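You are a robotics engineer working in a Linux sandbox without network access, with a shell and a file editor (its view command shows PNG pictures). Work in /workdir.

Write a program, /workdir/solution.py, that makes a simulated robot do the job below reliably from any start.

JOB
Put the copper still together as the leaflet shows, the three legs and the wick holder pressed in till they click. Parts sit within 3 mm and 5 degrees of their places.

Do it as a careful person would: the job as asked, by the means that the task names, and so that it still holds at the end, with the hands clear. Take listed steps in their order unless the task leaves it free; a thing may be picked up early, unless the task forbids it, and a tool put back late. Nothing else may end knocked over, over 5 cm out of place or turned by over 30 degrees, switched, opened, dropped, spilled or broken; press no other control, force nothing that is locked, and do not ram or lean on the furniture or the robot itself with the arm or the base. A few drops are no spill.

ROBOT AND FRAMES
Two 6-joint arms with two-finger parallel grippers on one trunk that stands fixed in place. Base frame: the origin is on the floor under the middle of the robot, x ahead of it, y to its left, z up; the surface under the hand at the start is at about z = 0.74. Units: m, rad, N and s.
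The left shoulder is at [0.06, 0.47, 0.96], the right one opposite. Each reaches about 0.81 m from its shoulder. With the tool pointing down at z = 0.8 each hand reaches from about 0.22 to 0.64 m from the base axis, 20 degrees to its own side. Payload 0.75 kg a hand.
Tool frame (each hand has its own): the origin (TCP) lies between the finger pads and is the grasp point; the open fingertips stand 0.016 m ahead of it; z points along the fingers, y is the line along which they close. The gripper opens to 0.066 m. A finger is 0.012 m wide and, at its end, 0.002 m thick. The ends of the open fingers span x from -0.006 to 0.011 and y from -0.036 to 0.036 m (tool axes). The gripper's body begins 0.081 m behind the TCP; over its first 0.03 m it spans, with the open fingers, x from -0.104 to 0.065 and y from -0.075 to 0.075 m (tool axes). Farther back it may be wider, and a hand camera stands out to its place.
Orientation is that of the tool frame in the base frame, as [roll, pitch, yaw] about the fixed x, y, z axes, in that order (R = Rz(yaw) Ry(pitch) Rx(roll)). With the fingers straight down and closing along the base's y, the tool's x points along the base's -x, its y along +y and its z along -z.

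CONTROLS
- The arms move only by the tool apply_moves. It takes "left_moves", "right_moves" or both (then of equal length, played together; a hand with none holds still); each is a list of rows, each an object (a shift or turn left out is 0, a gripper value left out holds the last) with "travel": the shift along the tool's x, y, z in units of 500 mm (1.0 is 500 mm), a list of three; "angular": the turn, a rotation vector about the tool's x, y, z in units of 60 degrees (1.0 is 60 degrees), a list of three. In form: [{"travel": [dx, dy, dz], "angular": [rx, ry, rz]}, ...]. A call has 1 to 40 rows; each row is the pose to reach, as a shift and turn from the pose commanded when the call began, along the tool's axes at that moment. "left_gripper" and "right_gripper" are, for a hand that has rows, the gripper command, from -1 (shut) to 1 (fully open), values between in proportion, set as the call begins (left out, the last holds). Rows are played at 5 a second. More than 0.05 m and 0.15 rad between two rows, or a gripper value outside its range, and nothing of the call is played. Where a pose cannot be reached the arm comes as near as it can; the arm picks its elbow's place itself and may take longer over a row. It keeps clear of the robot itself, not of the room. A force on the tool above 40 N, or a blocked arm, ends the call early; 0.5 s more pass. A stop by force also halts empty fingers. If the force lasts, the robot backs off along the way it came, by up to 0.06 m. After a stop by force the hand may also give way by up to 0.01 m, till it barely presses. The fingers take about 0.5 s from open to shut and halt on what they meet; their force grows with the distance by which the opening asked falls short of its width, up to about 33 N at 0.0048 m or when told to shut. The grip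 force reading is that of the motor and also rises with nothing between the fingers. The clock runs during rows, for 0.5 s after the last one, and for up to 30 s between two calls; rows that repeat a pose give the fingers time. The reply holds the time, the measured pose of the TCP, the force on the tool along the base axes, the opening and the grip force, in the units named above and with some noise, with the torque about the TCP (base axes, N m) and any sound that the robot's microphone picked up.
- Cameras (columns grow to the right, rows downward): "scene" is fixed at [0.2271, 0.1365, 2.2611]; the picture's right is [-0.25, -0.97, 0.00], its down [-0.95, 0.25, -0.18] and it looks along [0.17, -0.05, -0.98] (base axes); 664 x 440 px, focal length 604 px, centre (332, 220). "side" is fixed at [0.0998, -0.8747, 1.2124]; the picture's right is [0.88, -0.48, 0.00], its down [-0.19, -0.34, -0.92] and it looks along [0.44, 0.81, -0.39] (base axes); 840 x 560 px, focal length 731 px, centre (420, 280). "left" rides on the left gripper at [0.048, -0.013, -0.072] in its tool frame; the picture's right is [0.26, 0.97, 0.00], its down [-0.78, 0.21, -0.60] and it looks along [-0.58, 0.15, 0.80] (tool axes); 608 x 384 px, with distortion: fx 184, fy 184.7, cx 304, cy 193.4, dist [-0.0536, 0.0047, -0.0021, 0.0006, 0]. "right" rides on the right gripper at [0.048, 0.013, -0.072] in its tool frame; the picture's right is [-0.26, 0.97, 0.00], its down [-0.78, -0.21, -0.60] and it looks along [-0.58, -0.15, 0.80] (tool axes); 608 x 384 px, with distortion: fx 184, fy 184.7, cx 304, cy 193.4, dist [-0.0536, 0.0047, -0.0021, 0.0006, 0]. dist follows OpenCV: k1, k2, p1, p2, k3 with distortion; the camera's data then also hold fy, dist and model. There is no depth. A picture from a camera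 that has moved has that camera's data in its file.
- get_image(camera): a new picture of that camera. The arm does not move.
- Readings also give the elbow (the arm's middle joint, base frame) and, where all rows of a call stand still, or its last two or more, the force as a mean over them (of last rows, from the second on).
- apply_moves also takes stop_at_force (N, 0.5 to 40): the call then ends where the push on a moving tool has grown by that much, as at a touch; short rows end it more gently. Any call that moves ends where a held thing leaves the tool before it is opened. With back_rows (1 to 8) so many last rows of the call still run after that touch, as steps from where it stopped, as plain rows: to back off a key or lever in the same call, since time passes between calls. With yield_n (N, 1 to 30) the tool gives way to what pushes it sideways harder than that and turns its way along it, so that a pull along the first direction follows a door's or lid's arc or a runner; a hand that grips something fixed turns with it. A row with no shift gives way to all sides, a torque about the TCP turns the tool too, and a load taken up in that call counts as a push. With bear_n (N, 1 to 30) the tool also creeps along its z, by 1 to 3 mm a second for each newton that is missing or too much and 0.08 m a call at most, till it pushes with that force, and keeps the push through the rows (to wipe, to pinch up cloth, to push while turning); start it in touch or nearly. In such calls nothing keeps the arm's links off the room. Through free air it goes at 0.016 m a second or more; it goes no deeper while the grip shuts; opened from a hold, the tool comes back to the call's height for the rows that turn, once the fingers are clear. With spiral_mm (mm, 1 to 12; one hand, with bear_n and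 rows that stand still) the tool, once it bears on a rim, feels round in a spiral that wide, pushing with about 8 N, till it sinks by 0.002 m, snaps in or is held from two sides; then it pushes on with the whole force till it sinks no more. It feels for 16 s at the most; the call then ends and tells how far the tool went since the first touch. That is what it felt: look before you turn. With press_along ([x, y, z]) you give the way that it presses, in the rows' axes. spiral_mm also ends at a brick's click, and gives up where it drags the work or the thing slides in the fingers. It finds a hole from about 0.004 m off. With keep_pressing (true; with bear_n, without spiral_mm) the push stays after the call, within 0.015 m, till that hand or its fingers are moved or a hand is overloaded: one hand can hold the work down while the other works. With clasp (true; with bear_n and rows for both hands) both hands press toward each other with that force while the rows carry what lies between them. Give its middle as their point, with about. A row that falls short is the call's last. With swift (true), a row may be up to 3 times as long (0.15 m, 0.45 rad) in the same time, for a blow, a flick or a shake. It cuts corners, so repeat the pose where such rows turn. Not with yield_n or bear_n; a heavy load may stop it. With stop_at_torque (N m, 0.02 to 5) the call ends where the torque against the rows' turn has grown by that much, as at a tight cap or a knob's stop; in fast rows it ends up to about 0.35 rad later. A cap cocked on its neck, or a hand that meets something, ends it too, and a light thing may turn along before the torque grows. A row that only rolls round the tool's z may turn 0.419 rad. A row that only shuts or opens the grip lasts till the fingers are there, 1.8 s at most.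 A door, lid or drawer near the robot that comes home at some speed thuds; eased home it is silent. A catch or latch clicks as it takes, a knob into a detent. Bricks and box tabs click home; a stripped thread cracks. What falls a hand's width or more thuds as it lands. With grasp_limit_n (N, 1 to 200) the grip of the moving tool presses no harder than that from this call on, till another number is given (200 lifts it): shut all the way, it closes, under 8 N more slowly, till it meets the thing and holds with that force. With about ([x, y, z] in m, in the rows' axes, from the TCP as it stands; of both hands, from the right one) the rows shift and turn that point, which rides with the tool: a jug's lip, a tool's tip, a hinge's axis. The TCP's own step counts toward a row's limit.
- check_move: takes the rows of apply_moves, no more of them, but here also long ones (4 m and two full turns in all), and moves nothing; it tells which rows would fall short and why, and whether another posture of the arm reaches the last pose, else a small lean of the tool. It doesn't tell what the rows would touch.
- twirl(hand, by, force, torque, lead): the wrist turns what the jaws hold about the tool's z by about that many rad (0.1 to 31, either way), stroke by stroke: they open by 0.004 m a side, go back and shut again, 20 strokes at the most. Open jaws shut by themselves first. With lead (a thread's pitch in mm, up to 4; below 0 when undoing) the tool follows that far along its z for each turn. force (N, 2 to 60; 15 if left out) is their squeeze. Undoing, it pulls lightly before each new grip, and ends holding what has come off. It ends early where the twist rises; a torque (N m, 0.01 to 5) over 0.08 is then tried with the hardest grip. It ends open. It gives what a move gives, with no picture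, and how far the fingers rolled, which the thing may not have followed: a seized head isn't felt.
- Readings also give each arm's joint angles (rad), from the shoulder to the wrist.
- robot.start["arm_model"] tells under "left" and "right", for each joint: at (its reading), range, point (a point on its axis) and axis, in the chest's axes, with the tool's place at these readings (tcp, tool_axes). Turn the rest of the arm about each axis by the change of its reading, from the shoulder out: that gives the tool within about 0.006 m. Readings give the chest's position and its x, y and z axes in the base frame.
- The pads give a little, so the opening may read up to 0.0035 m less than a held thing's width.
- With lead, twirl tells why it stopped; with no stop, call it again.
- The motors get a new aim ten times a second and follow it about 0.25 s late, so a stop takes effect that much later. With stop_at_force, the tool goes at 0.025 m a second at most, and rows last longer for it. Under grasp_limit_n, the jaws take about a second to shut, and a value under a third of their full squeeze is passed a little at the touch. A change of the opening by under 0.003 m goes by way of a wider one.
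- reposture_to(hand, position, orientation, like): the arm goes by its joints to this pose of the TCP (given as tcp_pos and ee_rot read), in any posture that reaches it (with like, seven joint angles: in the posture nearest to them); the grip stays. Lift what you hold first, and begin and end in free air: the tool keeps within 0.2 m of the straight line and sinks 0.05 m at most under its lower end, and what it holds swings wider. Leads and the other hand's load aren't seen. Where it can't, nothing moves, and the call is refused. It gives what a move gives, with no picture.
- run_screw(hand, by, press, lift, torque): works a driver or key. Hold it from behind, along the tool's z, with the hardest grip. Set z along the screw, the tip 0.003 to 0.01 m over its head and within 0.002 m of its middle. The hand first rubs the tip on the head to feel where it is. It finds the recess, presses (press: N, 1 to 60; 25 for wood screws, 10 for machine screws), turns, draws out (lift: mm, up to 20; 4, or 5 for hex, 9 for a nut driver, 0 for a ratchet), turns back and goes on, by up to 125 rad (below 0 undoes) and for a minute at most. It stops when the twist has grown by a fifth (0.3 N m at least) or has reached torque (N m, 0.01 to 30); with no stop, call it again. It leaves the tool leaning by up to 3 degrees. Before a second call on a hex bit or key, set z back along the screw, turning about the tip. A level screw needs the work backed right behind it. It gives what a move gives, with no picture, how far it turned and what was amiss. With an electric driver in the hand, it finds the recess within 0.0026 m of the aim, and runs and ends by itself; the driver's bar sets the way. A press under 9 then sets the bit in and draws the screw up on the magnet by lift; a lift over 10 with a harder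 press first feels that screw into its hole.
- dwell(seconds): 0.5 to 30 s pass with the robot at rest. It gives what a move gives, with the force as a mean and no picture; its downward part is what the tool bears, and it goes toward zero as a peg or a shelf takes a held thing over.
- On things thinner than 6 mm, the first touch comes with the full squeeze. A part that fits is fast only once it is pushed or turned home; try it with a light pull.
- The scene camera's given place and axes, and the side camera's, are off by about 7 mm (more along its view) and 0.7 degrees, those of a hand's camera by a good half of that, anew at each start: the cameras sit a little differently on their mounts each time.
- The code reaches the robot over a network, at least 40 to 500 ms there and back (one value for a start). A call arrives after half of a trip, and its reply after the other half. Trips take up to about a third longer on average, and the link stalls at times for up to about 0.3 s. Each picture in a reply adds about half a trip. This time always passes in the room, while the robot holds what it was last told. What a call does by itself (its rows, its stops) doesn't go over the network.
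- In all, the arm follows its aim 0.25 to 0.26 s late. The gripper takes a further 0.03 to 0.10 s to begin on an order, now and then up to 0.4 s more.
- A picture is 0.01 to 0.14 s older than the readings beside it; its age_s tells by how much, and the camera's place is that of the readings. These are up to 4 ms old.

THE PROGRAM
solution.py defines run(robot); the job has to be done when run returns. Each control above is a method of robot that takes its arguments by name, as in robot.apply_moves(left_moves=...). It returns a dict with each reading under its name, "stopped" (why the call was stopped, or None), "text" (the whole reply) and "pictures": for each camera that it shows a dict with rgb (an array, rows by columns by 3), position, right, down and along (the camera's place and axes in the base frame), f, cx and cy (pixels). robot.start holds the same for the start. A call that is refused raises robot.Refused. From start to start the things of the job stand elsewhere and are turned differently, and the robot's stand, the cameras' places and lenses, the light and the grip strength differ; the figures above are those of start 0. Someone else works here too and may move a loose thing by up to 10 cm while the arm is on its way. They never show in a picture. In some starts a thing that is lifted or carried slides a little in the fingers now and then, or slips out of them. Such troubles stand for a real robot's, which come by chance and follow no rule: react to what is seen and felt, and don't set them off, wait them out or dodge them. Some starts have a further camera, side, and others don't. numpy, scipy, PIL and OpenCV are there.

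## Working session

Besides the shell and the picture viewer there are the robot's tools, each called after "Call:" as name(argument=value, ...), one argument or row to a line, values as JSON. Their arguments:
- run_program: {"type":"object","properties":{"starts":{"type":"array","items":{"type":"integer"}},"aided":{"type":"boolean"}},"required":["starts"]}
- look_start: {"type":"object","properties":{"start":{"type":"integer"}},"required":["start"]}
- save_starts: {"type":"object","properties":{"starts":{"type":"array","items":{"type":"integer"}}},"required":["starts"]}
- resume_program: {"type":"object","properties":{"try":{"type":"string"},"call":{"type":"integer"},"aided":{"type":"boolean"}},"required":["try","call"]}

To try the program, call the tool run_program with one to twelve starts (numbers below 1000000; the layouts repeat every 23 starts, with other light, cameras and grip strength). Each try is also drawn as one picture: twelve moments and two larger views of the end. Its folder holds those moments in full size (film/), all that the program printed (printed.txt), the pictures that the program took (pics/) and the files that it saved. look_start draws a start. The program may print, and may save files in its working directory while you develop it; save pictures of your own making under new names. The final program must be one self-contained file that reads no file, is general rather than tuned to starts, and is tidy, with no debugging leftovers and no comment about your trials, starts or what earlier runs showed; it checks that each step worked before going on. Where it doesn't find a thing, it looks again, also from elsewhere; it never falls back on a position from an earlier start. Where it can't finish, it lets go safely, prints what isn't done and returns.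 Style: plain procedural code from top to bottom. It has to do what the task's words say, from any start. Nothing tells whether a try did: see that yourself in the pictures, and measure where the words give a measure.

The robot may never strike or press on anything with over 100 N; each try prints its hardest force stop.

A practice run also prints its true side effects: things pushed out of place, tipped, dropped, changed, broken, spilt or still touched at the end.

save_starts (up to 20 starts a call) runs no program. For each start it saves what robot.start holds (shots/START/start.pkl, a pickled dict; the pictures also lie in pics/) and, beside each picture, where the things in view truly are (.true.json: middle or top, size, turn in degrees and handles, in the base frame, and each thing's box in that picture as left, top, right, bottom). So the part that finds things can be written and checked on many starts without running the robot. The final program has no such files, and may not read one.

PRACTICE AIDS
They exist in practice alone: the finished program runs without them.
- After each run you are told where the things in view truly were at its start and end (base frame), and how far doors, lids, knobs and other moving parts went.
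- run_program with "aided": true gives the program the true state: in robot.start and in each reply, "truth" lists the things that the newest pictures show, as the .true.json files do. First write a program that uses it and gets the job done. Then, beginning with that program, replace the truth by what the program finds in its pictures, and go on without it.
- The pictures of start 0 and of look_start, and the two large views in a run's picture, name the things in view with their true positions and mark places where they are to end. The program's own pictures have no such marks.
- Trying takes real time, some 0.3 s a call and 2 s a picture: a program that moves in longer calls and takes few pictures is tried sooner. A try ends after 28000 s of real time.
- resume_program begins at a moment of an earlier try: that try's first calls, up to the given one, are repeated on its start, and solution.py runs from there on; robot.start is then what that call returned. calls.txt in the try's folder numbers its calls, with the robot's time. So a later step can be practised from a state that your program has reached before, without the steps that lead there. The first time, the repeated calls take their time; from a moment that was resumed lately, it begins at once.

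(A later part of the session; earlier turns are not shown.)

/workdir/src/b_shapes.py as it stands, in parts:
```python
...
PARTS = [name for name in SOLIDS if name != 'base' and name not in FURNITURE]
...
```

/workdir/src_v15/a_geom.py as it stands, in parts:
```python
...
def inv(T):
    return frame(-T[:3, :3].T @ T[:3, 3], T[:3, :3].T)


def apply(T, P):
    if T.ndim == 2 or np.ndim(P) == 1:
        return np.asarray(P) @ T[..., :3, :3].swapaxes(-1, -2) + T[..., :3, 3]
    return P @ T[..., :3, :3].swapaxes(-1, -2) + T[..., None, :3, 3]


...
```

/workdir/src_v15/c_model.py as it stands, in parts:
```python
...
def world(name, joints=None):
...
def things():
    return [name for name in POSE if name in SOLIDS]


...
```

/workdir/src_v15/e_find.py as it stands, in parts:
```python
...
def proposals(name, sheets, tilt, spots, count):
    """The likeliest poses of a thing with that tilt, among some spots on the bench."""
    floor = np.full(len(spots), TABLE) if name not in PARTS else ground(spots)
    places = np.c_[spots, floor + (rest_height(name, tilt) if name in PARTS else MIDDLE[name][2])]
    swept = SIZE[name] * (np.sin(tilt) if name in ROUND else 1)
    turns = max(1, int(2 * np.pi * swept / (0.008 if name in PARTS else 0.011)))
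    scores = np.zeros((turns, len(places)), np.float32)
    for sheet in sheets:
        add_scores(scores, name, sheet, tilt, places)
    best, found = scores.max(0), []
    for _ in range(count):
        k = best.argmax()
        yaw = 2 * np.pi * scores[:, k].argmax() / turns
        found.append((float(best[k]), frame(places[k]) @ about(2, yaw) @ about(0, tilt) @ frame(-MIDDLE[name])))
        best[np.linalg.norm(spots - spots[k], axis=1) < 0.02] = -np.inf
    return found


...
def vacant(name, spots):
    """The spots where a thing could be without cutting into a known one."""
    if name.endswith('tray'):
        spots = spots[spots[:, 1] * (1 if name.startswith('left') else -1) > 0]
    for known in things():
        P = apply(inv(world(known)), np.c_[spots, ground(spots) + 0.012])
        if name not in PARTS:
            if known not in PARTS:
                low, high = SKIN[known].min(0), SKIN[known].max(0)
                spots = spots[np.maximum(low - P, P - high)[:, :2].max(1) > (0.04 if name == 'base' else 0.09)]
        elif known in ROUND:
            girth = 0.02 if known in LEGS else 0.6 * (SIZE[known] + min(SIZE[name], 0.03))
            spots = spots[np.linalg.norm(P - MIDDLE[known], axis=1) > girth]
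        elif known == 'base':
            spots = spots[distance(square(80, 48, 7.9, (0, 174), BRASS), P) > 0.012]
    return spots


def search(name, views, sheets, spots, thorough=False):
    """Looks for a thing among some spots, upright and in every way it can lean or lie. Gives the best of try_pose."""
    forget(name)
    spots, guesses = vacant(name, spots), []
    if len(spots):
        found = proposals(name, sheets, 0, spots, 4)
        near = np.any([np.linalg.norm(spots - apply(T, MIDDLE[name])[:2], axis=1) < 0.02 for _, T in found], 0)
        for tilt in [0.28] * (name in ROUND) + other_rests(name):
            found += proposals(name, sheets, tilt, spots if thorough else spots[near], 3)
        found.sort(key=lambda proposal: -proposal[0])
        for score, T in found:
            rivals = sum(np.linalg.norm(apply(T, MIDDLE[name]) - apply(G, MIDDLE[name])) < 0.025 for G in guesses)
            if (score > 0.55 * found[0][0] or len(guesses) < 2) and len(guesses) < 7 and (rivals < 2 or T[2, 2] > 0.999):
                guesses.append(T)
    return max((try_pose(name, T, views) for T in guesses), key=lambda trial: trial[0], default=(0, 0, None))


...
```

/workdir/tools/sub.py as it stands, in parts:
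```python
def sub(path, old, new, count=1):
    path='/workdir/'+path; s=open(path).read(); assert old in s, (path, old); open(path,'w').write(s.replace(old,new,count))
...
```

```bash
cd /workdir; cat src/g_move.py
```

```text
# ---------------------------------------------------------------- moving the arms
# Friction leaves each joint behind its AIM by some slack, on the side it came from, so the aims lead by as much.

BAND, EASE = np.array([2.2, 3.5, 5.3, 3, 3.7, 3.3]) * 1e-3, np.array([1, 0.7, 2.5, 2, 3, 3]) * 1e-3
SAG = np.array([0, 10, 2, 0, 4, 0]) * 1e-3
MOUNT = {'left': frame((0.0483, -0.0128, -0.0727), rot((-0.5437, -0.4187, 1.2642))),
         'right': frame((0.0482, 0.0129, -0.0724), rot((-0.4481, -0.5824, 1.7593)))}
STIFFNESS = np.array([150, 240, 240, 25, 90, 10])
AIM, BIAS, READ, CLICKED = {}, {}, {}, set()


def slack(q):
    """How far friction holds each joint back; the shoulder's grows with the arm's reach."""
    out = np.linalg.norm(apply(links(q)[1], Z * FOREARM)[..., :2], axis=-1, keepdims=True)
    return BAND + 0.034 * out * np.eye(6)[1]


def listen(reply):
    if 'snap' in reply.get('text', ''):
        CLICKED.update(name for name in map(held, HANDS) if name in CLICKING)
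    return reply


def note(reply):
    """Takes in the readings of a reply."""
    listen(reply)
    for hand in HANDS:
        roll, pitch, yaw = reply[hand + '_ee_rot']
        READ[hand] = frame(reply[hand + '_tcp_pos']) @ about(2, yaw) @ about(1, pitch) @ about(0, roll)
        q = joints_for(inv(SHOULDER[hand]) @ READ[hand] @ screw(BIAS[hand]))
        if np.isnan(q).any():
            q = np.delete(reply[hand + '_joint angles'], 2) * ([-1, 1, 1, -1, 1, -1] if hand == 'left' else 1)
        if np.abs(q - JOINTS.get(hand, q)).max() > 0.005:
            loosen(hand, np.abs(q - JOINTS[hand]).max())
        JOINTS[hand], OPENING[hand] = q, reply[hand + '_opening']
        if held(hand) and OPENING[hand] < 0.0025:
            forget(held(hand))
    return reply


def send(robot, hand, aims, **options):
    """Plays rows through some joint aims."""
    for k in range(0, len(aims), 40):
        rows = [dict(travel=(D[:3, 3] / 0.5).tolist(), angular=(rotvec(D[:3, :3]) / (60 * DEG)).tolist())
                for D in inv(links(AIM[hand] - SAG)[2]) @ links(np.array(aims[k:k + 40]) - SAG)[2]]
        reply = note(robot.apply_moves(**{hand + '_moves': rows}, **options))
        AIM[hand] = aims[k + len(rows) - 1]
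        if reply['stopped']:
            AIM[hand] = JOINTS[hand] + SAG
            break
    return reply


def follow(robot, hand, postures, touching=False, **options):
    """Takes an arm through some postures, first taking up the slack of the joints that turn back."""
    postures = np.vstack([JOINTS[hand], postures])
    if not np.isfinite(postures).all():
        return dict(stopped='out of reach', text='')
    k = np.arange(len(postures))
    lead = slack(postures) * np.tanh((postures[np.minimum(k + 2, k[-1])] - postures[np.maximum(k - 4, 0)]) / EASE)
    aims = postures + lead
    aims = np.vstack([AIM[hand], aims[int(np.abs(aims[0] - AIM[hand]).max() < 0.009):]])
    while stride(hand, aims).max() > 0.042:
        step, u = spread(np.ceil(stride(hand, aims) / 0.04 + 1e-6).astype(int))
        aims = np.vstack([aims[0], aims[step] + (u + 0.5 / np.bincount(step)[step])[:, None] * np.diff(aims, axis=0)[step]])
    reply = send(robot, hand, [*aims[1:], aims[-1]], **options)
    if not touching:
        # Part of any miss is chance and passes, so after a short move only part of it is laid to the aim.
        AIM[hand] = AIM[hand] + min(1, 0.4 + 3 * np.ptp(postures, axis=0).max()) * (JOINTS[hand] + lead[-1] - AIM[hand])
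    return reply


def glide(robot, hand, T, step=0.008, **options):
    """Takes the tool along a straight line."""
    start = world(hand)
    count = int(max(np.linalg.norm((T - start)[:3, 3]), 0.15 * np.linalg.norm(rotvec(inv(start)[:3, :3] @ T[:3, :3]))) / step) + 1
    return follow(robot, hand, reach(hand, np.array([blend(start, T, (k + 1) / count) for k in range(count)])), **options)


def go(robot, hand, goal):
    """Takes an arm to a posture round whatever is in the way."""
    if np.abs(goal - JOINTS[hand]).max() < 0.02:
        return True
    way = find_way(hand, goal)
    return way is not None and not follow(robot, hand, way)['stopped']


def travel(robot, hand, goal, *then):
    """Like go, but the other arm is sent home if it bars the way or the postures that are to follow."""
    postures, points = np.array([goal, *then]), hand_skin(0.066, held(hand))
    if not np.isfinite(postures).all():
        return False
    maps = heights(things(), other(hand), [JOINTS[other(hand)]])
    alone = clearance(heights(things()), hand, postures, points)
    if np.any(clearance(maps, hand, postures, points) < np.minimum(alone, 0.017) - 0.001) or find_way(hand, goal) is None:
        go(robot, other(hand), HOME[other(hand)])
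    return go(robot, hand, goal)


def grip(robot, hand, opening):
    """Sets the fingers while the arm holds still, and waits until they have opened that far or have shut and stand still."""
    for _ in range(5):
        before = OPENING[hand]
        reply = send(robot, hand, [AIM[hand]] * 2, **{hand + '_gripper': float(opening / 0.033 - 1)})
        if abs(OPENING[hand] - opening) < 0.002 or opening == 0 and abs(OPENING[hand] - before) < 0.001:
            break
    return reply


def push(robot, hand, point, force):
    """Leads the joints by as much as makes the tool push straight down on a point with that force."""
    give = joint_twists(JOINTS[hand]).T @ np.r_[-Z, cross(point - SHOULDER[hand][:3, 3], -Z)] * force / STIFFNESS
    aim = JOINTS[hand] + give + slack(JOINTS[hand]) * np.tanh(give / EASE)
    return send(robot, hand, [(AIM[hand] + aim) / 2, aim, aim, aim])


def withdraw(robot, hand, rise=0.05):
    """Lifts a hand clear of what is between its fingers, as far as the arm reaches."""
    for share in (1, 0.7, 0.4):
        T = frame(share * rise * way_out(world(hand))) @ world(hand)
        if allowed(reach(hand, T)):
            return glide(robot, hand, T)
    return follow(robot, hand, [raised(hand, JOINTS[hand], rise)])


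# ---------------------------------------------------------------- looking

ASIDE = {hand: HOME[hand] * [-1.2, 1, 1, 1, 1, 1] for hand in HANDS}
TOUR = ((0.45, 0.2), (0.6, 0.16), (0.68, 0.38), (0.52, 0.42), (0.34, 0.42), (0.34, 0.14), (0.46, 0.02))
MISSES, USUAL = {}, {}


def snap(robot, camera):
    """A new view. A hand's picture also gives that hand's pose more finely than the readings do."""
    picture = listen(robot.get_image(camera=camera))['pictures'][camera]
    if camera in HANDS:
        T = camera_pose(picture) @ inv(MOUNT[camera])
        BIAS[camera] = 0.5 * (BIAS[camera] + twist_of(inv(READ[camera]) @ T))
        q = joints_for(inv(SHOULDER[camera]) @ T)
        JOINTS[camera] = q if np.isfinite(q).all() else JOINTS[camera]
    elif camera + ' eye' not in POSE:
        enter(camera + ' eye', camera_pose(picture), (5, 5, 8), 0.6)
    return make_view(camera, picture)


def look(robot, cameras, keen=(), tries=1):
    """Takes pictures and brings the model into line with them. The things in keen get a wider search if they don't fit.
    Gives the share of each thing's edges that was found."""
    views, names = [snap(robot, camera) for camera in cameras], [name for name in things() if name != 'leaflet']
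    result = best_fit(views, names, tries, (6, 3) if tries == 1 else (9, 5, 3))
    for name in keen:
        if result['match'].get(name, 1) < max(0.35, 0.85 * USUAL.get(name, 0.5)) and result['count'][name] > 25:
            kept = COV.copy()
            doubt(name, *((4, 8) if name in PARTS else ((6, 6, 0), (0, 0, 3))))
            x = best_fit(views, [part for part in names if rides_with(part, name)], 10, (18, 10, 5, 3))['x']
            x[:SLOT[name].start], x[SLOT[name].stop:] = np.split(result['x'], [SLOT[name].start, SLOT[name].stop])[::2]
            wider = fit(views, names, (4, 3), x)
            trace('wider', name, result['match'][name], wider['match'].get(name), wider['score'] - result['score'])
            if wider['match'].get(name, 0) > max(0.33, result['match'][name] + 0.05) and wider['score'] > result['score']:
                result = wider
            else:
                COV[:] = kept
    for name, match in accept(result)['match'].items():
        if result['count'][name] > 50 and match < 0.24:
            MISSES[name] = MISSES.get(name, 0) + 1
        elif result['count'][name] > 50 and match > 0.36:
            MISSES[name], USUAL[name] = 0, match
    return result['match']


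def look_at(robot, hand, point, fars=(0.15, 0.2, 0.27), downs=(20, 35, 50), unlike=()):
    """Brings a hand's camera where it sees a point well, from another side than some given eyes."""
    q, eyes, merit = lookouts(hand, point, fars, downs, heights())
    if len(q):
        near = [name for name in things() if name in PARTS and np.linalg.norm(centre(name) - point) < 0.02]
        bodies = [(SOLIDS[name], world(name)) for name in things() if name not in near and PARENT[name] != hand]
        merit += 4 * visible(bodies, point + 0.012 * np.array([Z, X, -X, Y, -Y]), eyes) - 6 * np.linalg.norm(eyes - point, axis=1)
        for eye in unlike:
            merit += 2.5 * np.minimum(angle(eyes - point, eye - point), 0.7)
    return any(travel(robot, hand, q[k]) for k in np.argsort(-merit)[:3])


def nearer(point):
    return HANDS[int(point[1] < 0)]


def views_of(robot, hand, points, fars, downs):
    """A hand's view of each of some points, each from another side than the one before."""
    eyes = []
    for point in points:
        if look_at(robot, hand, point, fars, downs, eyes):
            view = snap(robot, hand)
            accept(best_fit([view], things(), 3, (10, 6, 3)))
            eyes = [world(hand + ' eye')[:3, 3]]
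            yield view


def tour(hand):
    return [np.array([x, y if hand == 'left' else -y, TABLE + 0.03]) for x, y in TOUR]


def find(robot, name):
    """Looks for a thing anew: from above, then from near where that suggests, then all over the bench."""
    riders = {part: POSE[part] for part in things() if PARENT[part] == name}
    for lost in (*riders, name):
        forget(lost)
    MISSES[name] = 0
    for hand in HANDS:
        travel(robot, hand, ASIDE[hand])
    views = [snap(robot, 'scene')]
    sheets = [unroll(views[0], ('leaflet',) * (name != 'leaflet'))]
    for hand in (None, *HANDS):
        if hand:
            more = list(views_of(robot, hand, tour(hand), (0.26, 0.32), (5, 18, 32)))
            views, sheets = views + more, sheets + [unroll(view, ('leaflet',)) for view in more]
            travel(robot, hand, ASIDE[hand])
        if name not in PARTS:
            recognise(name, views, sheets, BENCH, enough=30)
        elif (T := search(name, views, sheets, BENCH, True)[2]) is not None:
            point = apply(T, MIDDLE[name])
            near = list(views_of(robot, nearer(point), [point] * 3, (0.2, 0.24), (15, 30, 42)))
            spots = BENCH[np.linalg.norm(BENCH - point[:2], axis=1) < 0.09]
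            recognise(name, near, [unroll(view, ('leaflet',)) for view in near], spots, enough=12)
        if name in POSE:
            for part, T in riders.items():
                enter(part, T, 1, 1, name)
            return True
    return False


def review(robot):
    """Takes a closer look at the things whose edges were missed, and looks for those that are gone."""
    for name in [name for name in things() if MISSES.get(name, 0) > (name in PARTS)]:
        trace('review', name, MISSES[name])
        point = centre(name)
        if look_at(robot, nearer(point), point, *([] if name in PARTS else [(0.26, 0.32), (5, 18, 32)])):
            MISSES[name] = 0
            if look(robot, [nearer(point)], [name]).get(name, 1) < 0.33:
                find(robot, name)


def begin(robot):
    """Sets up the model with what is known of any such robot, and swings the arms out of the view from above."""
    for hand in HANDS:
        enter(hand + ' root', SHOULDER[hand], (5, 2, 1.5), (0.3, 0.6, 0.1))
        enter(hand + ' joints', np.zeros(6), (12, 8, 8), (1.8, 1.5, 2.2), hand + ' root')
        enter(hand + ' flange', EYE, 1, 0.4, hand + ' joints')
        enter(hand, EYE, 0.4, 0.09, hand + ' flange')
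        enter(hand + ' eye', MOUNT[hand], (3, 3, 4.5), 0.3, hand)
        BIAS[hand] = np.zeros(6)
    note(robot.start)
    for hand in HANDS:
        AIM[hand] = JOINTS[hand]
        follow(robot, hand, [raised(hand, JOINTS[hand], 0.05), np.r_[JOINTS[hand][:1], HOME[hand][1:]], ASIDE[hand]], **{hand + '_gripper': 1})


def survey(robot):
    """Finds the large things from above, then looks over the bench with each hand, gauging its camera, and finds the parts."""
    views = [snap(robot, 'scene')]
    sheet = unroll(views[0], ())
    for name in ('base', *FURNITURE):
        enter(name, search(name, views, [sheet], BENCH)[2], (4, 4, 0.2), (0.05, 0.05, 1.5))
    accept(fit(views, things(), (5, 3)))
    for hand in HANDS:
        eyes = []
        for point in tour(hand):
            if look_at(robot, hand, point, (0.3, 0.34), (5, 18, 32), eyes[-1:]):
                view = snap(robot, hand)
                if len(eyes) < 2:
                    accept(best_fit([view], [hand + ' finger', hand + ' thumb'], 8, (14, 8, 5, 3)))
                result = best_fit([view], things(), *((14, (24, 14, 8, 5, 3)) if len(eyes) < 2 else (3, (10, 6, 3))))
                trace('tour', hand, {k: round(v, 2) for k, v in result['match'].items()})
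                if result['match'].get('base', 1) < 0.3 and result['count']['base'] > 90:
                    find(robot, 'base')
                    result = best_fit([view], things(), 14, (24, 14, 8, 5, 3))
                accept(result)
                views.append(view)
                eyes.append(world(hand + ' eye', view['joints'])[:3, 3])
        travel(robot, hand, ASIDE[hand])
    views[0] = snap(robot, 'scene')
    sheets = [unroll(view, ('leaflet',)) for view in views]
    for name in FURNITURE[1:]:
        guesses = [world(name) @ at(x, y) for x, y in ((0, 0), (9, 0), (-9, 0), (0, 9), (0, -9))]
        recognise(name, views, sheets, BENCH, guesses)
    for name in sorted(PARTS, key=lambda part: (part not in HOLDERS, -SIZE[part])):
        recognise(name, views, sheets, BENCH, [world(tray) @ T for tray, T in HOLDERS.get(name, ()) if tray in POSE])
```

```bash
cd /workdir; cat src/h_job.py; cat tools/build.sh tools/devtail.py tools/core.py tools/tr.sh tools/res.py tools/sub.py tools/f1.py tools/f2.py
```

```text
# ---------------------------------------------------------------- taking a part

def pick(robot, hand, name, G, width):
    """Takes a part with the tool at G in the part's frame, and lifts it."""
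    def above(rise):
        T = squared(world(name)) @ G
        T[:3, 3] = apply(world(name), apply(G, PINCH)) - T[:3, :3] @ PINCH + rise * way_out(T)
        return T

    def miss():
        return twist_of(frame(-PINCH) @ inv(world(hand)) @ above(0) @ frame(PINCH))

    if OPENING[hand] < 0.06:
        grip(robot, hand, 0.066)
    if not travel(robot, hand, reach(hand, above(0.05)), reach(hand, above(0))):
        return False
    if PARENT[name]:
        hand_over(name, None)
    doubt(name, 1, 1.5)
    match = look(robot, [hand], [name], 3).get(name, 0)
    trace('pick', name, match, miss() * 1000)
    if match < 0.3:
        MISSES[name] = 2
        return False
    glide(robot, hand, above(0.024), **{hand + '_gripper': opening_for(width) / 0.033 - 1})
    for attempt in range(4):
        match = look(robot, [hand], [name]).get(name, 0)
        trace('pick', name, match, miss() * 1000)
        if attempt == 3 or np.all(np.abs(miss()[:3]) < [1.3 * MM, 1.3 * MM, 1.6 * MM]):
            break
        glide(robot, hand, above(0))
    in_hand = frame(PINCH) @ screw(miss() * [1, 0, 1, 0, 1, 0]) @ frame(-PINCH) @ inv(G)
    reply = grip(robot, hand, 0)
    trace('shut', OPENING[hand] * 1000, reply[hand + '_grip_force'])
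    if abs(OPENING[hand] - width) > 0.005:
        grip(robot, hand, opening_for(width))
        withdraw(robot, hand)
        doubt(name, 2, 4)
        return False
    enter(name, in_hand, 1, 2, hand)
    CLICKED.discard(name)
    withdraw(robot, hand)
    if held(hand):
        match = look(robot, [hand], [name], 3).get(name, 0)
        trace('lifted', OPENING[hand] * 1000, match, twist_of(frame(-PINCH) @ POSE[name] @ inv(in_hand) @ frame(PINCH)) * 1000)
    return held(hand) == name


# ---------------------------------------------------------------- putting it down

def watch(robot, name, point, postures):
    """Brings the free hand where it sees a point from the side while the other works there in some postures."""
    hand = PARENT[name]
    free = other(hand)
    q, eyes, merit = lookouts(free, point, (0.13, 0.16, 0.2, 0.25, 0.32), (45, 58, 70), heights((), hand, [JOINTS[hand], *postures]))
    if len(q):
        bodies = [(SOLIDS[thing], world(thing)) for thing in things() if thing not in (name, STEPS[name][0])]
        bodies += arm_bodies(hand, {hand: postures[0]}, OPENING[hand]).values()
        own = world(hand + ' eye', {hand: postures[0]})[:3, 3]
        merit += 5 * visible(bodies, point + 0.012 * np.array([Z, 2 * Z, X + Z, Z - X, Y + Z, Z - Y]), eyes)
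        merit += 2 * np.sin(angle(eyes - point, own - point)) - 14 * np.linalg.norm(eyes - point, axis=1)
    return any(go(robot, free, q[k]) for k in np.argsort(-merit)[:3])


def offset(name, goal, up=0):
    """How far a part's feet, or points up from them, are beside and above their places at a goal, and how far it leans."""
    goal = nearest_turn(name, goal)
    gap = apply(world(name), FEET[name] + up) - apply(goal, FEET[name] + up)
    return np.linalg.norm(gap[:, :2], axis=1).max(), gap[:, 2].max(), angle(world(name)[:3, 2], goal[:3, 2])


def nearest_turn(name, goal):
    """The goal, turned about its axis as the part is, as far as that makes no difference."""
    if name in ROUND:
        return frame(goal[:3, 3], swing(world(name)[:3, 2], goal[:3, 2]) @ world(name)[:3, :3])
    return max(goal @ likenesses(name), key=lambda T: T[:3, 0] @ world(name)[:3, 0])


def bring(robot, hand, name, goal, height, **options):
    """Takes the held part to that height above a goal."""
    if not held(hand):
        return dict(stopped='nothing held', text='')
    return glide(robot, hand, frame(Z * height) @ nearest_turn(name, goal) @ inv(POSE[name]), **options)


def lower(robot, hand, name, goal):
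    """Lowers the held part in steps until something stops it or it is down at the goal."""
    while held(hand) and (height := offset(name, goal)[1]) > 0.0005:
        step = min(height + 0.002, 0.011 if 0.015 < height < STEPS[name][2] * MM - 0.003 else 0.007)
        reply = bring(robot, hand, name, goal, height - step, step=0.004, touching=True)
        trace('down', name in POSE and twist_of(inv(nearest_turn(name, goal)) @ world(name)) * 1000, (AIM[hand] - JOINTS[hand]) * 1000, reply.get(hand + '_wrist_force'))
        if not held(hand) or name in CLICKED or height - offset(name, goal)[1] < 0.45 * step:
            break


def carry(robot, hand, name, goal, depth):
    """Takes the held part to hover over a goal, with the free hand watching if it is to go in somewhere.
    Gives the cameras to look with, or nothing if it failed."""
    turns = likenesses(name)
    if name in ROUND and goal[2, 2] < 0.99:
        turns = about(2, np.arange(72) * 5 * DEG)
    T = goal @ turns @ inv(POSE[name])
    merit = grip_merits(hand, T, opening_for(OPENING[hand]), heights(), depth + 0.022)
    if not np.isfinite(merit.max()):
        trace('no room to place')
        return []
    rises = depth + 0.022, depth + 0.004, 0, 0.055
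    postures = reach(hand, np.array([frame(Z * rise) @ T[merit.argmax()] for rise in rises]))
    postures = postures[allowed(postures)]
    if not travel(robot, hand, *postures) or not held(hand):
        return []
    return [hand] + [other(hand)] * (depth > 0 and watch(robot, name, apply(goal, FEET[name].mean(0)) + Z * depth, postures[1:]))


def let_go(robot, hand, name, parent):
    """Eases off, opens the fingers and draws back."""
    follow(robot, hand, [JOINTS[hand]], touching=True)
    if held(hand):
        hand_over(name, parent)
        doubt(name, 1, 2)
    grip(robot, hand, opening_for(OPENING[hand]))
    withdraw(robot, hand, 0.045)


def put_by(robot, hand, name, pose):
    """Sets the held part down on a free spot."""
    if carry(robot, hand, name, pose, 0):
        doubt(name, 1, 3)
        look(robot, [hand], [name], 3)
        lower(robot, hand, name, frame(-Z * 0.002) @ pose)
        let_go(robot, hand, name, None)
        if name in POSE and look(robot, [hand], [name], 4).get(name, 0) < 0.36:
            MISSES[name] = 2


def gauge(robot, cameras, name, tries=1):
    """Looks at a part and its seat. Gives its offset from there, endless if either is lost."""
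    support = STEPS[name][0]
    if name in POSE:
        doubt(name, 0.4, 1)
        doubt('base', (0.3, 0.3, 0), (0, 0, 0.1))
        if support != 'base':
            doubt(support, 0.3, 0.3)
        match = look(robot, cameras, dict.fromkeys(['base', support, name]), tries)
        trace('check', *[round(match.get(n, -1), 2) for n in (name, support, 'base')], twist_of(inv(nearest_turn(name, seat(name))) @ world(name)) * 1000)
    lost = name not in POSE or any(MISSES.get(thing, 0) > 1 for thing in ('base', support, name))
    return (np.inf,) * 3 if lost else offset(name, seat(name))


def fit_in(robot, hand, name):
    """Puts the held part on its seat and lets go; it stays in the hand if it won't go in."""
    depth = STEPS[name][2] * MM
    cameras = carry(robot, hand, name, seat(name), depth)
    if not cameras:
        return
    doubt(name, 1, 3)
    beside, height, _ = gauge(robot, cameras, name, 4)
    for attempt in range(6):
        for near in np.array([1.1, 1.2, 1.5, 1.8]) * MM:
            if beside == np.inf or beside < near and height < depth + 0.013 or height < depth - 0.003:
                break
            bring(robot, hand, name, seat(name), max(depth + 0.005, height - 0.012))
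            beside, height, _ = gauge(robot, cameras, name)
        if beside == np.inf:
            break
        lower(robot, hand, name, frame(level(attempt * 2.4) * MM * (attempt > 1)) @ seat(name))
        beside, height, _ = gauge(robot, cameras, name)
        for force in (6, 10, 14, 18) if name in CLICKING else (5,):
            if beside < 0.002 and name not in CLICKED and (height > 0.0015 or name in CLICKING):
                reply = push(robot, hand, world(name)[:3, 3], force)
                trace('push', force, reply[hand + '_wrist_force'], (AIM[hand] - JOINTS[hand]) * 1000)
                beside, height, _ = gauge(robot, cameras, name)
        if name in CLICKED or height < (0.0015 if attempt < 2 else 0.003):
            let_go(robot, hand, name, 'base')
            beside, height, lean = gauge(robot, cameras, name, 4)
            trace('PLACED', name, beside * 1000, height * 1000, lean / DEG, name in POSE and twist_of(inv(world('base')) @ world(name))[:3] * 1000, name in POSE and twist_of(inv(world(STEPS[name][0])) @ world(name))[:3] * 1000)
            return
        if beside < np.inf:
            bring(robot, hand, name, seat(name), height + 0.002 if height < depth - 0.005 else depth + 0.004)
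            beside, height, _ = gauge(robot, cameras, name)
    if held(hand):
        withdraw(robot, hand, max(0.01, depth + 0.02 - offset(name, seat(name))[1]))


# ---------------------------------------------------------------- the job

def seated(name):
    if PARENT.get(name) != 'base' or MISSES.get(name, 0) > 1:
        return False
    beside, height, lean = offset(name, seat(name), MIDDLE[name] * (name in ROUND))
    return beside < 0.0035 and height < 0.003 and lean < 5 * DEG


def advance(robot, name):
    """One attempt at a part: finding it, taking it and either seating it or putting it by for a better grip."""
    plan = (name in POSE or find(robot, name)) and plan_carry(name)
    if plan and pick(robot, *plan[:1], name, *plan[1:3]):
        hand, _, _, halfway = plan
        if halfway is None:
            fit_in(robot, hand, name)
        else:
            put_by(robot, hand, name, halfway)
        for pose in resting_poses(name, heights()) if held(hand) else ():
            if held(hand):
                put_by(robot, hand, name, pose)


def assemble(robot):
    attempts = dict.fromkeys(STEPS, 0)
    while (name := next((name for name in STEPS if not seated(name)), None)) and attempts[name] < 3:
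        attempts[name] += 1
        trace('STEP', name)
        advance(robot, name)
        review(robot)
    if name:
        print('Not done: the', name, 'and the parts after it.')
    for hand in HANDS:
        travel(robot, hand, HOME[hand])


def run(robot):
    begin(robot)
    survey(robot)
    assemble(robot)
#!/bin/bash
# build.sh [final] : concatenates src/[a-h]_*.py into solution.py (dev build adds tools/devtail.py and an optional extra file)
cd /workdir
if [ "$1" = final ]; then cat src/[a-h]_*.py | grep -v '^ *trace(' > solution.py
else (echo "import os; os.environ['OPENBLAS_NUM_THREADS']='1'"; cat src/[a-h]_*.py $1 tools/devtail.py) > solution.py; fi
python3 -m py_compile solution.py && wc -l solution.py


# ---- DEV
import ctypes, pickle, time, os, sys, traceback
_c = ctypes.CDLL(None); _c.mallopt(-3, 1 << 25); _c.mallopt(-1, 1 << 26)
cv2.setNumThreads(1)
np.set_printoptions(precision=1, suppress=True, linewidth=200)
DEV = dict(n=0, pic=0, t0=time.time(), clock=0, truth=None)
def trace(*a):
    with open('trace.txt', 'a') as f: print(f"[{DEV['n']} p{DEV['pic']} {DEV['clock']:.0f}s]", *[round(x, 2) if isinstance(x, float) else x for x in a], file=f)
def dump(*item):
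    with open('log.pkl', 'ab') as f: pickle.dump(item, f)
def state():
    return dict(POSE=dict(POSE), PARENT=dict(PARENT), SLOT=dict(SLOT), COV=COV[:6 * len(SLOT), :6 * len(SLOT)].copy(), JOINTS=dict(JOINTS), OPENING=dict(OPENING), AIM=dict(AIM), MISSES=dict(MISSES), BIAS=dict(BIAS), USUAL=dict(USUAL), READ=dict(READ), CLICKED=set(CLICKED))
class Spy:
    def __init__(s, r): s.r = r; s.start = r.start; s.Refused = r.Refused
    def __getattr__(s, k):
        def f(**a):
            g = getattr(s.r, k)(**a); DEV['n'] += 1; DEV['clock'] = g.get('clock', DEV['clock']); DEV['truth'] = g.get('truth') or DEV['truth']
            if k == 'get_image' and 'heard' in g['text']: trace('REPLY pic', [l for l in g['text'].split('\n') if 'heard' in l])
            if k != 'get_image':
                dump('call', DEV['n'], k, a, {x: y for x, y in g.items() if x != 'pictures'})
                extra = [l for l in g['text'].split('\n') if not l.startswith(('left_', 'right_', 'clock', 'chest', 'left joints', 'right joints', 'stops so far'))]
                if extra or g['stopped']: trace('REPLY', extra)
            return g
        return f
_snap, _accept, _follow, _run, _advance = snap, accept, follow, run, advance
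def advance(robot, name):
    dump('step', DEV['n'], name, state(), DEV['pic'], DEV['clock']); return _advance(robot, name)
def resumed(robot):
    if robot.start.get('clock', 0) < 1: return False
    st, n = pickle.load(open('/workdir/resume.pkl', 'rb')); DEV['n'] = n
    for k, v in st.items():
        if k == 'COV': COV[:len(v), :len(v)] = v
        else: globals()[k].update(v)
    note(robot.start); return True
def snap(robot, camera):
    v = _snap(robot, camera); DEV['pic'] += 1; v['id'] = DEV['pic']
    cv2.imwrite(f"v{v['id']:03d}.png", v['rgb'][..., ::-1], [cv2.IMWRITE_PNG_COMPRESSION, 1])
    dump('view', DEV['n'], {k: x for k, x in v.items() if k != 'rgb'}, state(), DEV['truth']); return v
def accept(result, *a, **k):
    r = _accept(result, *a, **k); dump('fit', DEV['n'], DEV['pic'], dict(POSE), dict(PARENT), r['match'], r['count']); return r
def follow(robot, hand, postures, *a, **k):
    q0, a0 = JOINTS[hand], AIM[hand] - JOINTS[hand]; r = _follow(robot, hand, postures, *a, **k)
    dump('follow', DEV['n'], hand, q0, a0, np.array(postures), JOINTS[hand], a, k); return r
def run(robot):
    try: assemble(Spy(robot)) if resumed(robot) else _run(Spy(robot))
    except BaseException: print(traceback.format_exc()[-900:])
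    dump('end', DEV['n'], state())
    import resource; print(f"calls {DEV['n']} pics {DEV['pic']} cpu {time.process_time():.0f} wall {time.time() - DEV['t0']:.0f} mem {resource.getrusage(0).ru_maxrss >> 10}")
import sys,pickle,json,glob,time,os
sys.path[:0]=['/workdir/tools']
import ctypes;_c=ctypes.CDLL(None);_c.mallopt(-3,1<<25);_c.mallopt(-1,1<<28)
from geo import pics,load
from mont import mont
for f in sorted(glob.glob('/workdir/src/[a-h]_*.py')): exec(compile(open(f).read(),f,'exec'))
np.set_printoptions(precision=2,suppress=True,linewidth=170)
from scipy.spatial.transform import Rotation
FULL={'still base':'base','spirit burner':'burner','pot ring':'ring','copper pot':'pot','herb grid':'grid','herb column':'column','onion head':'onion head','catch bottle':'bottle','porcelain funnel':'funnel','cooler bracket':'bracket','cooling pot':'cooling pot','cooling coil':'coil','swan neck pipe':'pipe','thermometer':'thermometer','wick holder':'wick holder','stand leg':'first leg'}
def true_pose(t):
    n=FULL[t['name']];T=frame(t['centre'],rot(Z*np.radians(t['yaw'])))
    return T@frame([0,-0.0135 if n=='bracket' else 0,-t['size'][2]/2])
def drawn(view,names=None,scale=1,gamma=0.8,bodies=None,box=None):
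    v=posed(view);B=bodies or scenery(v);names=[n for n in (names or things()) if n in B and (n not in SOLIDS or in_sight(v,B,n))]
    im=(255*(v['rgb'][...,::-1]/255)**gamma).astype(np.uint8);o=np.zeros(2)
    if box is not None:
        c,size=box;u=project(v,c);r=max(12,size/2/np.linalg.norm(c-v['T'][:3,3])*v['f'][0]/max(0.5,unit(c-v['T'][:3,3])@v['T'][:3,2]));n=scale;s=n/(2*r);f=-1 if v['T'][2,1]>0 else 1
        M=np.array([[s*f,0,n/2-s*f*u[0]],[0,s*f,n/2-s*f*u[1]]]);sz=(n,n)
    else: M=np.array([[scale,0,(scale-1)/2],[0,scale,(scale-1)/2]],float);sz=tuple((v['size']*scale).astype(int))
    im=cv2.warpAffine(im,M,sz,flags=cv2.INTER_CUBIC)
    if names:
        for u in edges_in(v,B,names,3)[1]@M[:,:2].T+M[:,2]: cv2.circle(im,(int(u[0]*16),int(u[1]*16)),14,(255,60,0),-1,cv2.LINE_AA,4)
    return im
MOUNT={'left':frame([.0483,-.0128,-.0727],rot([-.5437,-.4187,1.2642])),'right':frame([.0482,.0129,-.0724],rot([-.4481,-.5824,1.7593]))}
def boot(r):
    POSE.clear();PARENT.clear();SLOT.clear();COV[:]=0
    for h in HANDS:
        enter(h+' root',SHOULDER[h],(5,2,1.5),(0.3,0.6,0.1));enter(h+' joints',np.zeros(6),(12,8,8),(1.8,1.5,2.2),h+' root')
        enter(h+' flange',EYE,1,0.4,h+' joints');enter(h,EYE,0.35,0.08,h+' flange');enter(h+' eye',MOUNT[h],(3,3,4.5),0.3,h)
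    setr(r)
def setr(r):
    for h in HANDS:
        JOINTS[h]=joints_for(inv(SHOULDER[h])@frame(r[h+'_tcp_pos'],Rotation.from_euler('xyz',r[h+'_ee_rot']).as_matrix()));OPENING[h]=r[h+'_opening']
def logview(p):
    setr(p['r'])
    if p['cam'] in HANDS: JOINTS[p['cam']]=joints_for(inv(SHOULDER[p['cam']])@camera_pose(p)@inv(MOUNT[p['cam']]))
    return make_view(p['cam'],p)
def sd(name,rel=None,point=None):
    B=basis(name)-basis(rel);c=centre(name) if point is None and name in SOLIDS else (world(name)[:3,3] if point is None else point)
    B=adjoint(frame(-c))@B;return np.sqrt(np.diag(B@COV@B.T))*([1000]*3+[57.3]*3)
def short(d): return ' '.join(f"{k[:7]}:{v:.2f}" for k,v in d.items())
def trace(*a): print(*a)
def rundir(r): return sorted(glob.glob(f'/workdir/runs/{r}' if '_' in r else f'/workdir/runs/*_start{r}'))[-1]
def readlog(r):
    d=rundir(r);L=[]
    with open(d+'/log.pkl','rb') as f:
        while 1:
            try: L.append(pickle.load(f))
            except Exception: break
    V={l[2]['id']:l for l in L if l[0]=='view'};F={l[2]:l for l in L if l[0]=='fit'}
    return dict(dir=d,L=L,V=V,F=F)
def restore(st):
    for k in ('POSE','PARENT','SLOT','JOINTS','OPENING','AIM','BIAS','MISSES'): globals()[k].clear();globals()[k].update(st.get(k,{}))
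    n=len(st['COV']);COV[:]=0;COV[:n,:n]=st['COV']
def getview(R,i): return dict(R['V'][i][2],rgb=np.ascontiguousarray(cv2.imread(f"{R['dir']}/v{i:03d}.png")[...,::-1]))
def atpic(R,i,after=True):
    restore(R['V'][i][3]);k=[j for j in R['F'] if i<=j<=i+1]
    if after and k: POSE.clear();POSE.update(R['F'][min(k)][3]);PARENT.update(R['F'][min(k)][4])
    return getview(R,i)
#!/bin/bash
# tr.sh RUN [grep pattern] : filtered trace
d=$(ls -d /workdir/runs/*$1 | tail -1); grep -E "${2:-.}" $d/trace.txt | sed 's/  */ /g; s/\[ /[/g; s/ \]/]/g; s/\.0*\([] ]\)/\1/g' | cut -c1-${3:-170} | uniq
# res.py RUN [index]: lists step boundaries, or writes resume.pkl for one
from core import *
R=readlog(sys.argv[1]);S=[l for l in R['L'] if l[0]=='step']
if len(sys.argv)<3: print([(i,l[1],l[2]) for i,l in enumerate(S)])
else: l=S[int(sys.argv[2])];pickle.dump((l[3],l[1]),open('/workdir/resume.pkl','wb'));print(R['dir'],'call',l[1],l[2],l[5])
def sub(path, old, new, count=1):
    path='/workdir/'+path; s=open(path).read(); assert old in s, (path, old); open(path,'w').write(s.replace(old,new,count))
def between(path, a, b, new):
    path='/workdir/'+path; s=open(path).read(); i=s.index(a); j=s.index(b,i+1) if b else len(s); open(path,'w').write(s[:i]+new+s[j:])
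from core import *
def scene_of(s):
    if '_' in s:
        R=readlog(s);restore(R['V'][1][3]);v=getview(R,1);tr=R['V'][1][4]
    else:
        st=pickle.load(open(f'/workdir/shots/{s}/start.pkl','rb'));boot(st);p=st['pictures']['scene']
        enter('scene eye', camera_pose(p), (5, 5, 8), 0.6);v=make_view('scene',p);tr=json.load(open(f'/workdir/shots/{s}/pics/000_scene.true.json'))
        tr=tr['things'] if isinstance(tr,dict) else tr
    return v,{t['name']:t for t in tr or []}
if __name__=='__main__':
  ims=[];lab=[]
  for s in sys.argv[2:]:
    v,tr=scene_of(s);sheet=unroll(v,());out=[]
    for name in ('base',*FURNITURE):
        e,m,T=search(name,[v],[sheet],BENCH);enter(name,T,(4,4,.2),(.05,.05,1.5));out.append(f"{e:3.0f} {m:.2f}")
    err=[]
    for n,t,p in (('base','still base',(0,0,0)),('left tray','stand leg',(-89,125,0)),('right tray','swan neck pipe',(0,130,0))):
        err.append(round(np.linalg.norm(apply(world(n),np.array(p)*MM)[:2]-tr[t]['centre'][:2])*1000) if t in tr else None)
    print(s,out,err,'leaflet',(world('leaflet')[:2,3]*1000).round(),round(heading(world('leaflet')[:3,0])/DEG),flush=True)
    ims.append(drawn(v));lab.append(s)
  mont(ims,5,sys.argv[1],380,lab)
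from f1 import *
ims=[];lab=[]
for s in sys.argv[1:]:
    v,tr=scene_of(s);sheet=unroll(v,())
    found=proposals('leaflet',[sheet],0,BENCH,8)
    res=[(round(sc),try_pose('leaflet',T,[v])) for sc,T in found]
    print(s,[(sc,round(r[0]),round(r[1],2),*(r[2][:2,3]*1000).round().astype(int).tolist(),round(heading(r[2][:3,0])/DEG)) for sc,r in res])
    enter('leaflet',max((r for sc,r in res if r[2][1,0]<0),key=lambda r:r[0])[2],1,1)
    c=apply(world('leaflet'),np.array([0,.07,.13]))
    ims.append(drawn(v,scale=400,box=(c,0.62)));lab.append(s)
    w=dict(v,rgb=np.uint8(v['rgb']*np.where(v['bins']>=SHADES.shape[1],1,.4)[...,None]));ims.append(drawn(w,names=['x'],scale=400,box=(c,0.62)));lab.append(s)
mont(ims,4,'v/a.png',400,lab)
```

```bash
cd /workdir/tools; export OPENBLAS_NUM_THREADS=1; python3 - <<'E'
from sub import *
sub('src/e_find.py',"""    best, found = scores.max(0), []
""","""    if name == 'leaflet':
        scores[:turns // 2] = -np.inf  # it faces the robot
    best, found = scores.max(0), []
""")
sub('src/e_find.py',"""    for known in things():
        P = apply(inv(world(known))""","""    for known in things() if name != 'leaflet' else ():
        P = apply(inv(world(known))""")
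sub('src/e_find.py',"found = proposals(name, sheets, 0, spots, 4)","found = proposals(name, sheets, 0, spots, 4 if name in PARTS else 7)")
E
cd ..; python3 tools/f1.py v/a.png 016_start9 016_start12 014_start4 015_start21 016_start1 016_start5 016_start14 016_start19 3 7
```

```text
016_start9 [' 20 0.65', ' 33 0.71', ' 16 0.59', ' 21 0.70'] [5, 2, 8] leaflet [695.  61.] -94
016_start12 [' 21 0.72', ' 27 0.66', ' 13 0.57', ' 11 0.58'] [10, 11, 11] leaflet [691.   5.] -87
014_start4 [' 16 0.67', ' 23 0.64', ' 12 0.55', '  4 0.53'] [8, 3, 18] leaflet [654.  62.] -91
015_start21 [' 20 0.68', ' 36 0.86', ' 18 0.73', ' 16 0.69'] [8, 12, 10] leaflet [648.  40.] -87
016_start1 [' 13 0.54', ' 29 0.72', ' 16 0.60', ' 16 0.66'] [8, 10, 10] leaflet [682.  96.] -96
016_start5 [' 17 0.67', ' 26 0.69', ' 21 0.67', ' 15 0.69'] [12, 14, 13] leaflet [692. 100.] -83
016_start14 [' 12 0.62', ' 32 0.74', ' 11 0.49', '  6 0.66'] [14, 17, 8] leaflet [677.   6.] -90
016_start19 [' 19 0.72', ' 31 0.90', ' 20 0.61', ' 19 0.70'] [11, 11, 13] leaflet [670.  59.] -91
3 [' 15 0.68', ' 34 0.73', ' 20 0.67', ' 15 0.68'] [7, 5, 16] leaflet [687.  98.] -87
7 [' 18 0.63', ' 31 0.71', ' 21 0.69', ' 16 0.68'] [5, 9, 5] leaflet [661. -72.] -88
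```

View /workdir/v/a.png

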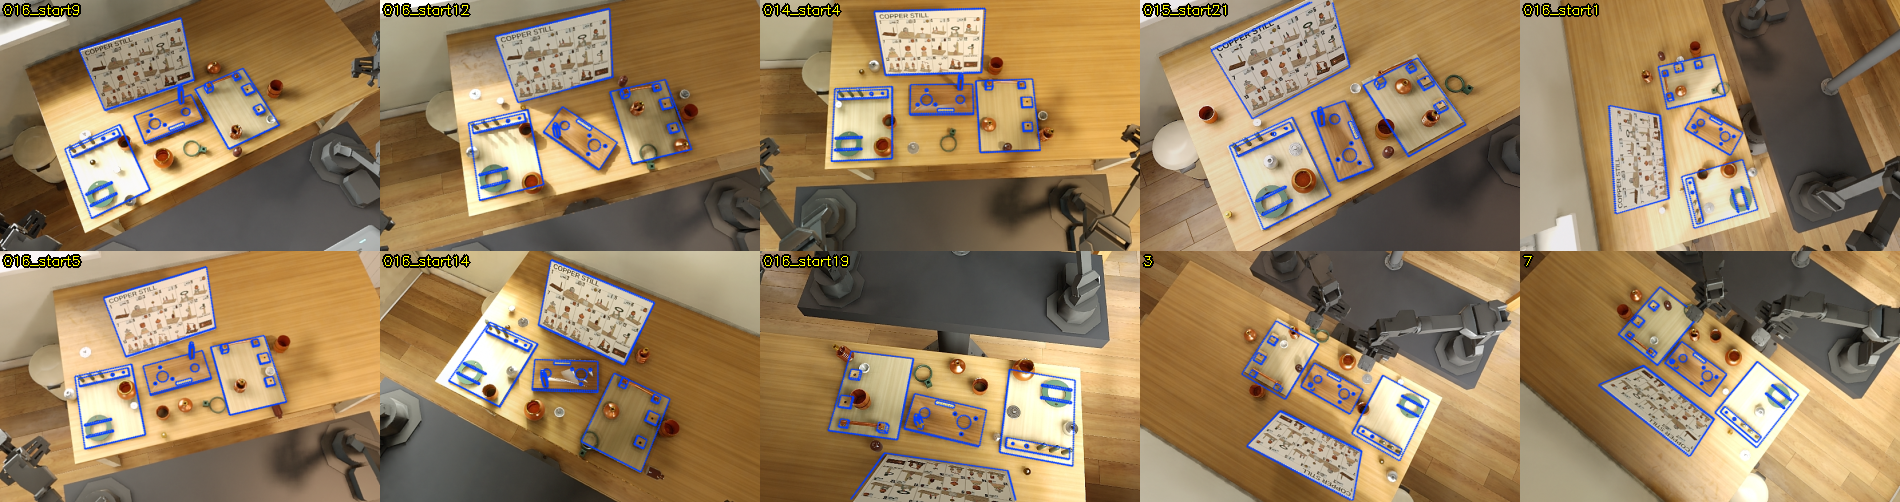

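```bash
cd /workdir; export OPENBLAS_NUM_THREADS=1; (python3 tools/f1.py v/a.png $(seq 0 19) > /tmp/a.txt &) ; python3 tools/f1.py v/b.png $(seq 20 39) > /tmp/b.txt; sleep 8; cat /tmp/a.txt /tmp/b.txt | tr -d "'" | cut -c1-110
```

```text
0 [ 18 0.63,  31 0.70,   8 0.38,  16 0.66] [19, 281, 19] leaflet [679.  72.] -84
1 [ 11 0.54,  29 0.72,  16 0.60,  14 0.65] [13, 10, 10] leaflet [682.  96.] -96
2 [ 17 0.66,  35 0.75,  22 0.69,  16 0.66] [20, 22, 24] leaflet [693.  81.] -92
3 [ 15 0.68,  34 0.73,  20 0.67,  15 0.68] [7, 5, 16] leaflet [687.  98.] -87
4 [ 13 0.55,  23 0.63,  12 0.51, -13 0.19] [9, 10, 452] leaflet [651.  43.] -91
5 [ 13 0.61,  26 0.69,  16 0.61,  -3 0.38] [12, 11, 190] leaflet [692. 100.] -83
6 [ 16 0.76,  40 0.81,  21 0.64,  17 0.67] [12, 14, 11] leaflet [674.  73.] -97
7 [ 18 0.63,  31 0.71,  21 0.69,  16 0.68] [5, 9, 5] leaflet [661. -72.] -88
8 [ 22 0.73,  31 0.81,  15 0.59,  14 0.65] [6, 8, 7] leaflet [676.  15.] -93
9 [ 13 0.64,  32 0.70,   6 0.34,   1 0.36] [10, 142, 237] leaflet [695.  61.] -95
10 [ 18 0.66,  28 0.70,  12 0.59,   6 0.53] [13, 375, 194] leaflet [620.  53.] -85
11 [ 12 0.72,  37 0.88,  20 0.66,  13 0.68] [10, 10, 5] leaflet [671.  47.] -93
12 [ 11 0.56,  26 0.66,  15 0.58,  -2 0.37] [12, 11, 95] leaflet [691.   4.] -87
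13 [ 16 0.63,  29 0.73,  17 0.64,   8 0.63] [9, 12, 2] leaflet [731.  48.] -99
14 [  6 0.38,  31 0.74,  12 0.53,   7 0.64] [679, 18, 8] leaflet [677.   6.] -90
15 [  5 0.47,  35 0.73,   6 0.44,   2 0.47] [186, 299, 255] leaflet [674.  10.] -92
16 [ 17 0.71,  33 0.93,  13 0.53,  16 0.66] [2, 270, 2] leaflet [735.   5.] -91
17 [  2 0.35,  30 0.67,  15 0.64,  -4 0.26] [105, 8, 274] leaflet [684. 212.] -93
18 [ 22 0.69,  33 0.70,  19 0.73,  14 0.61] [12, 9, 26] leaflet [702. 101.] -90
19 [ 19 0.72,  32 0.89,  19 0.61,  18 0.70] [11, 10, 9] leaflet [675.  63.] -91
20 [ 18 0.73,  30 0.87,  19 0.64,  17 0.79] [13, 11, 12] leaflet [684. 128.] -90
21 [  3 0.44,  36 0.86,  16 0.69,  -6 0.24] [137, 12, 389] leaflet [648.  40.] -87
22 [ 19 0.75,  25 0.69,  14 0.64,  15 0.71] [14, 9, 13] leaflet [710.  49.] -90
23 [ 17 0.67,  34 0.81,  15 0.59,  15 0.67] [14, 18, 15] leaflet [678. 110.] -85
24 [ 20 0.69,  27 0.93,   6 0.45,  16 0.68] [7, 228, 7] leaflet [695. 106.] -97
25 [ 16 0.65,  34 0.76,  18 0.60,   2 0.41] [14, 11, 49] leaflet [691. 118.] -92
26 [ 11 0.52,  28 0.69,  16 0.55,  17 0.69] [8, 9, 6] leaflet [693.  96.] -87
27 [ 18 0.74,  28 0.69,  16 0.58,   4 0.60] [9, 16, 421] leaflet [669.  52.] -91
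28 [  9 0.55,  31 0.75,   7 0.48,  15 0.64] [23, 116, 21] leaflet [695. 119.] -84
29 [ 15 0.66,  30 0.69,  18 0.67,  -0 0.36] [18, 23, 217] leaflet [681.  52.] -97
30 [ 20 0.67,  37 0.77,  20 0.73,  15 0.66] [8, 4, 14] leaflet [650. -72.] -89
31 [ 19 0.76,  29 0.83,  15 0.53,  18 0.73] [13, 18, 15] leaflet [674.  -4.] -93
32 [ 18 0.75,  38 0.90,  15 0.60,  22 0.79] [8, 17, 12] leaflet [687.  53.] -95
33 [ 19 0.65,  32 0.68,   7 0.35,  12 0.64] [9, 128, 24] leaflet [639.  58.] -86
34 [ 16 0.66,  34 0.72,   7 0.30,  14 0.66] [17, 94, 15] leaflet [669.  67.] -94
35 [ 18 0.68,  35 0.78,  -2 0.27,  11 0.66] [8, 194, 5] leaflet [688.   2.] -88
36 [ 21 0.72,  29 0.67,  13 0.66,   6 0.53] [10, 12, 279] leaflet [728.  40.] -100
37 [ 20 0.72,  27 0.73,   8 0.31,   3 0.42] [6, 218, 231] leaflet [693.  21.] -94
38 [  9 0.47,  37 0.74,  15 0.62,  16 0.64] [35, 14, 17] leaflet [692.  -5.] -91
39 [ 18 0.73,  34 0.71,   3 0.24,  16 0.69] [12, 295, 15] leaflet [717.   2.] -90
```

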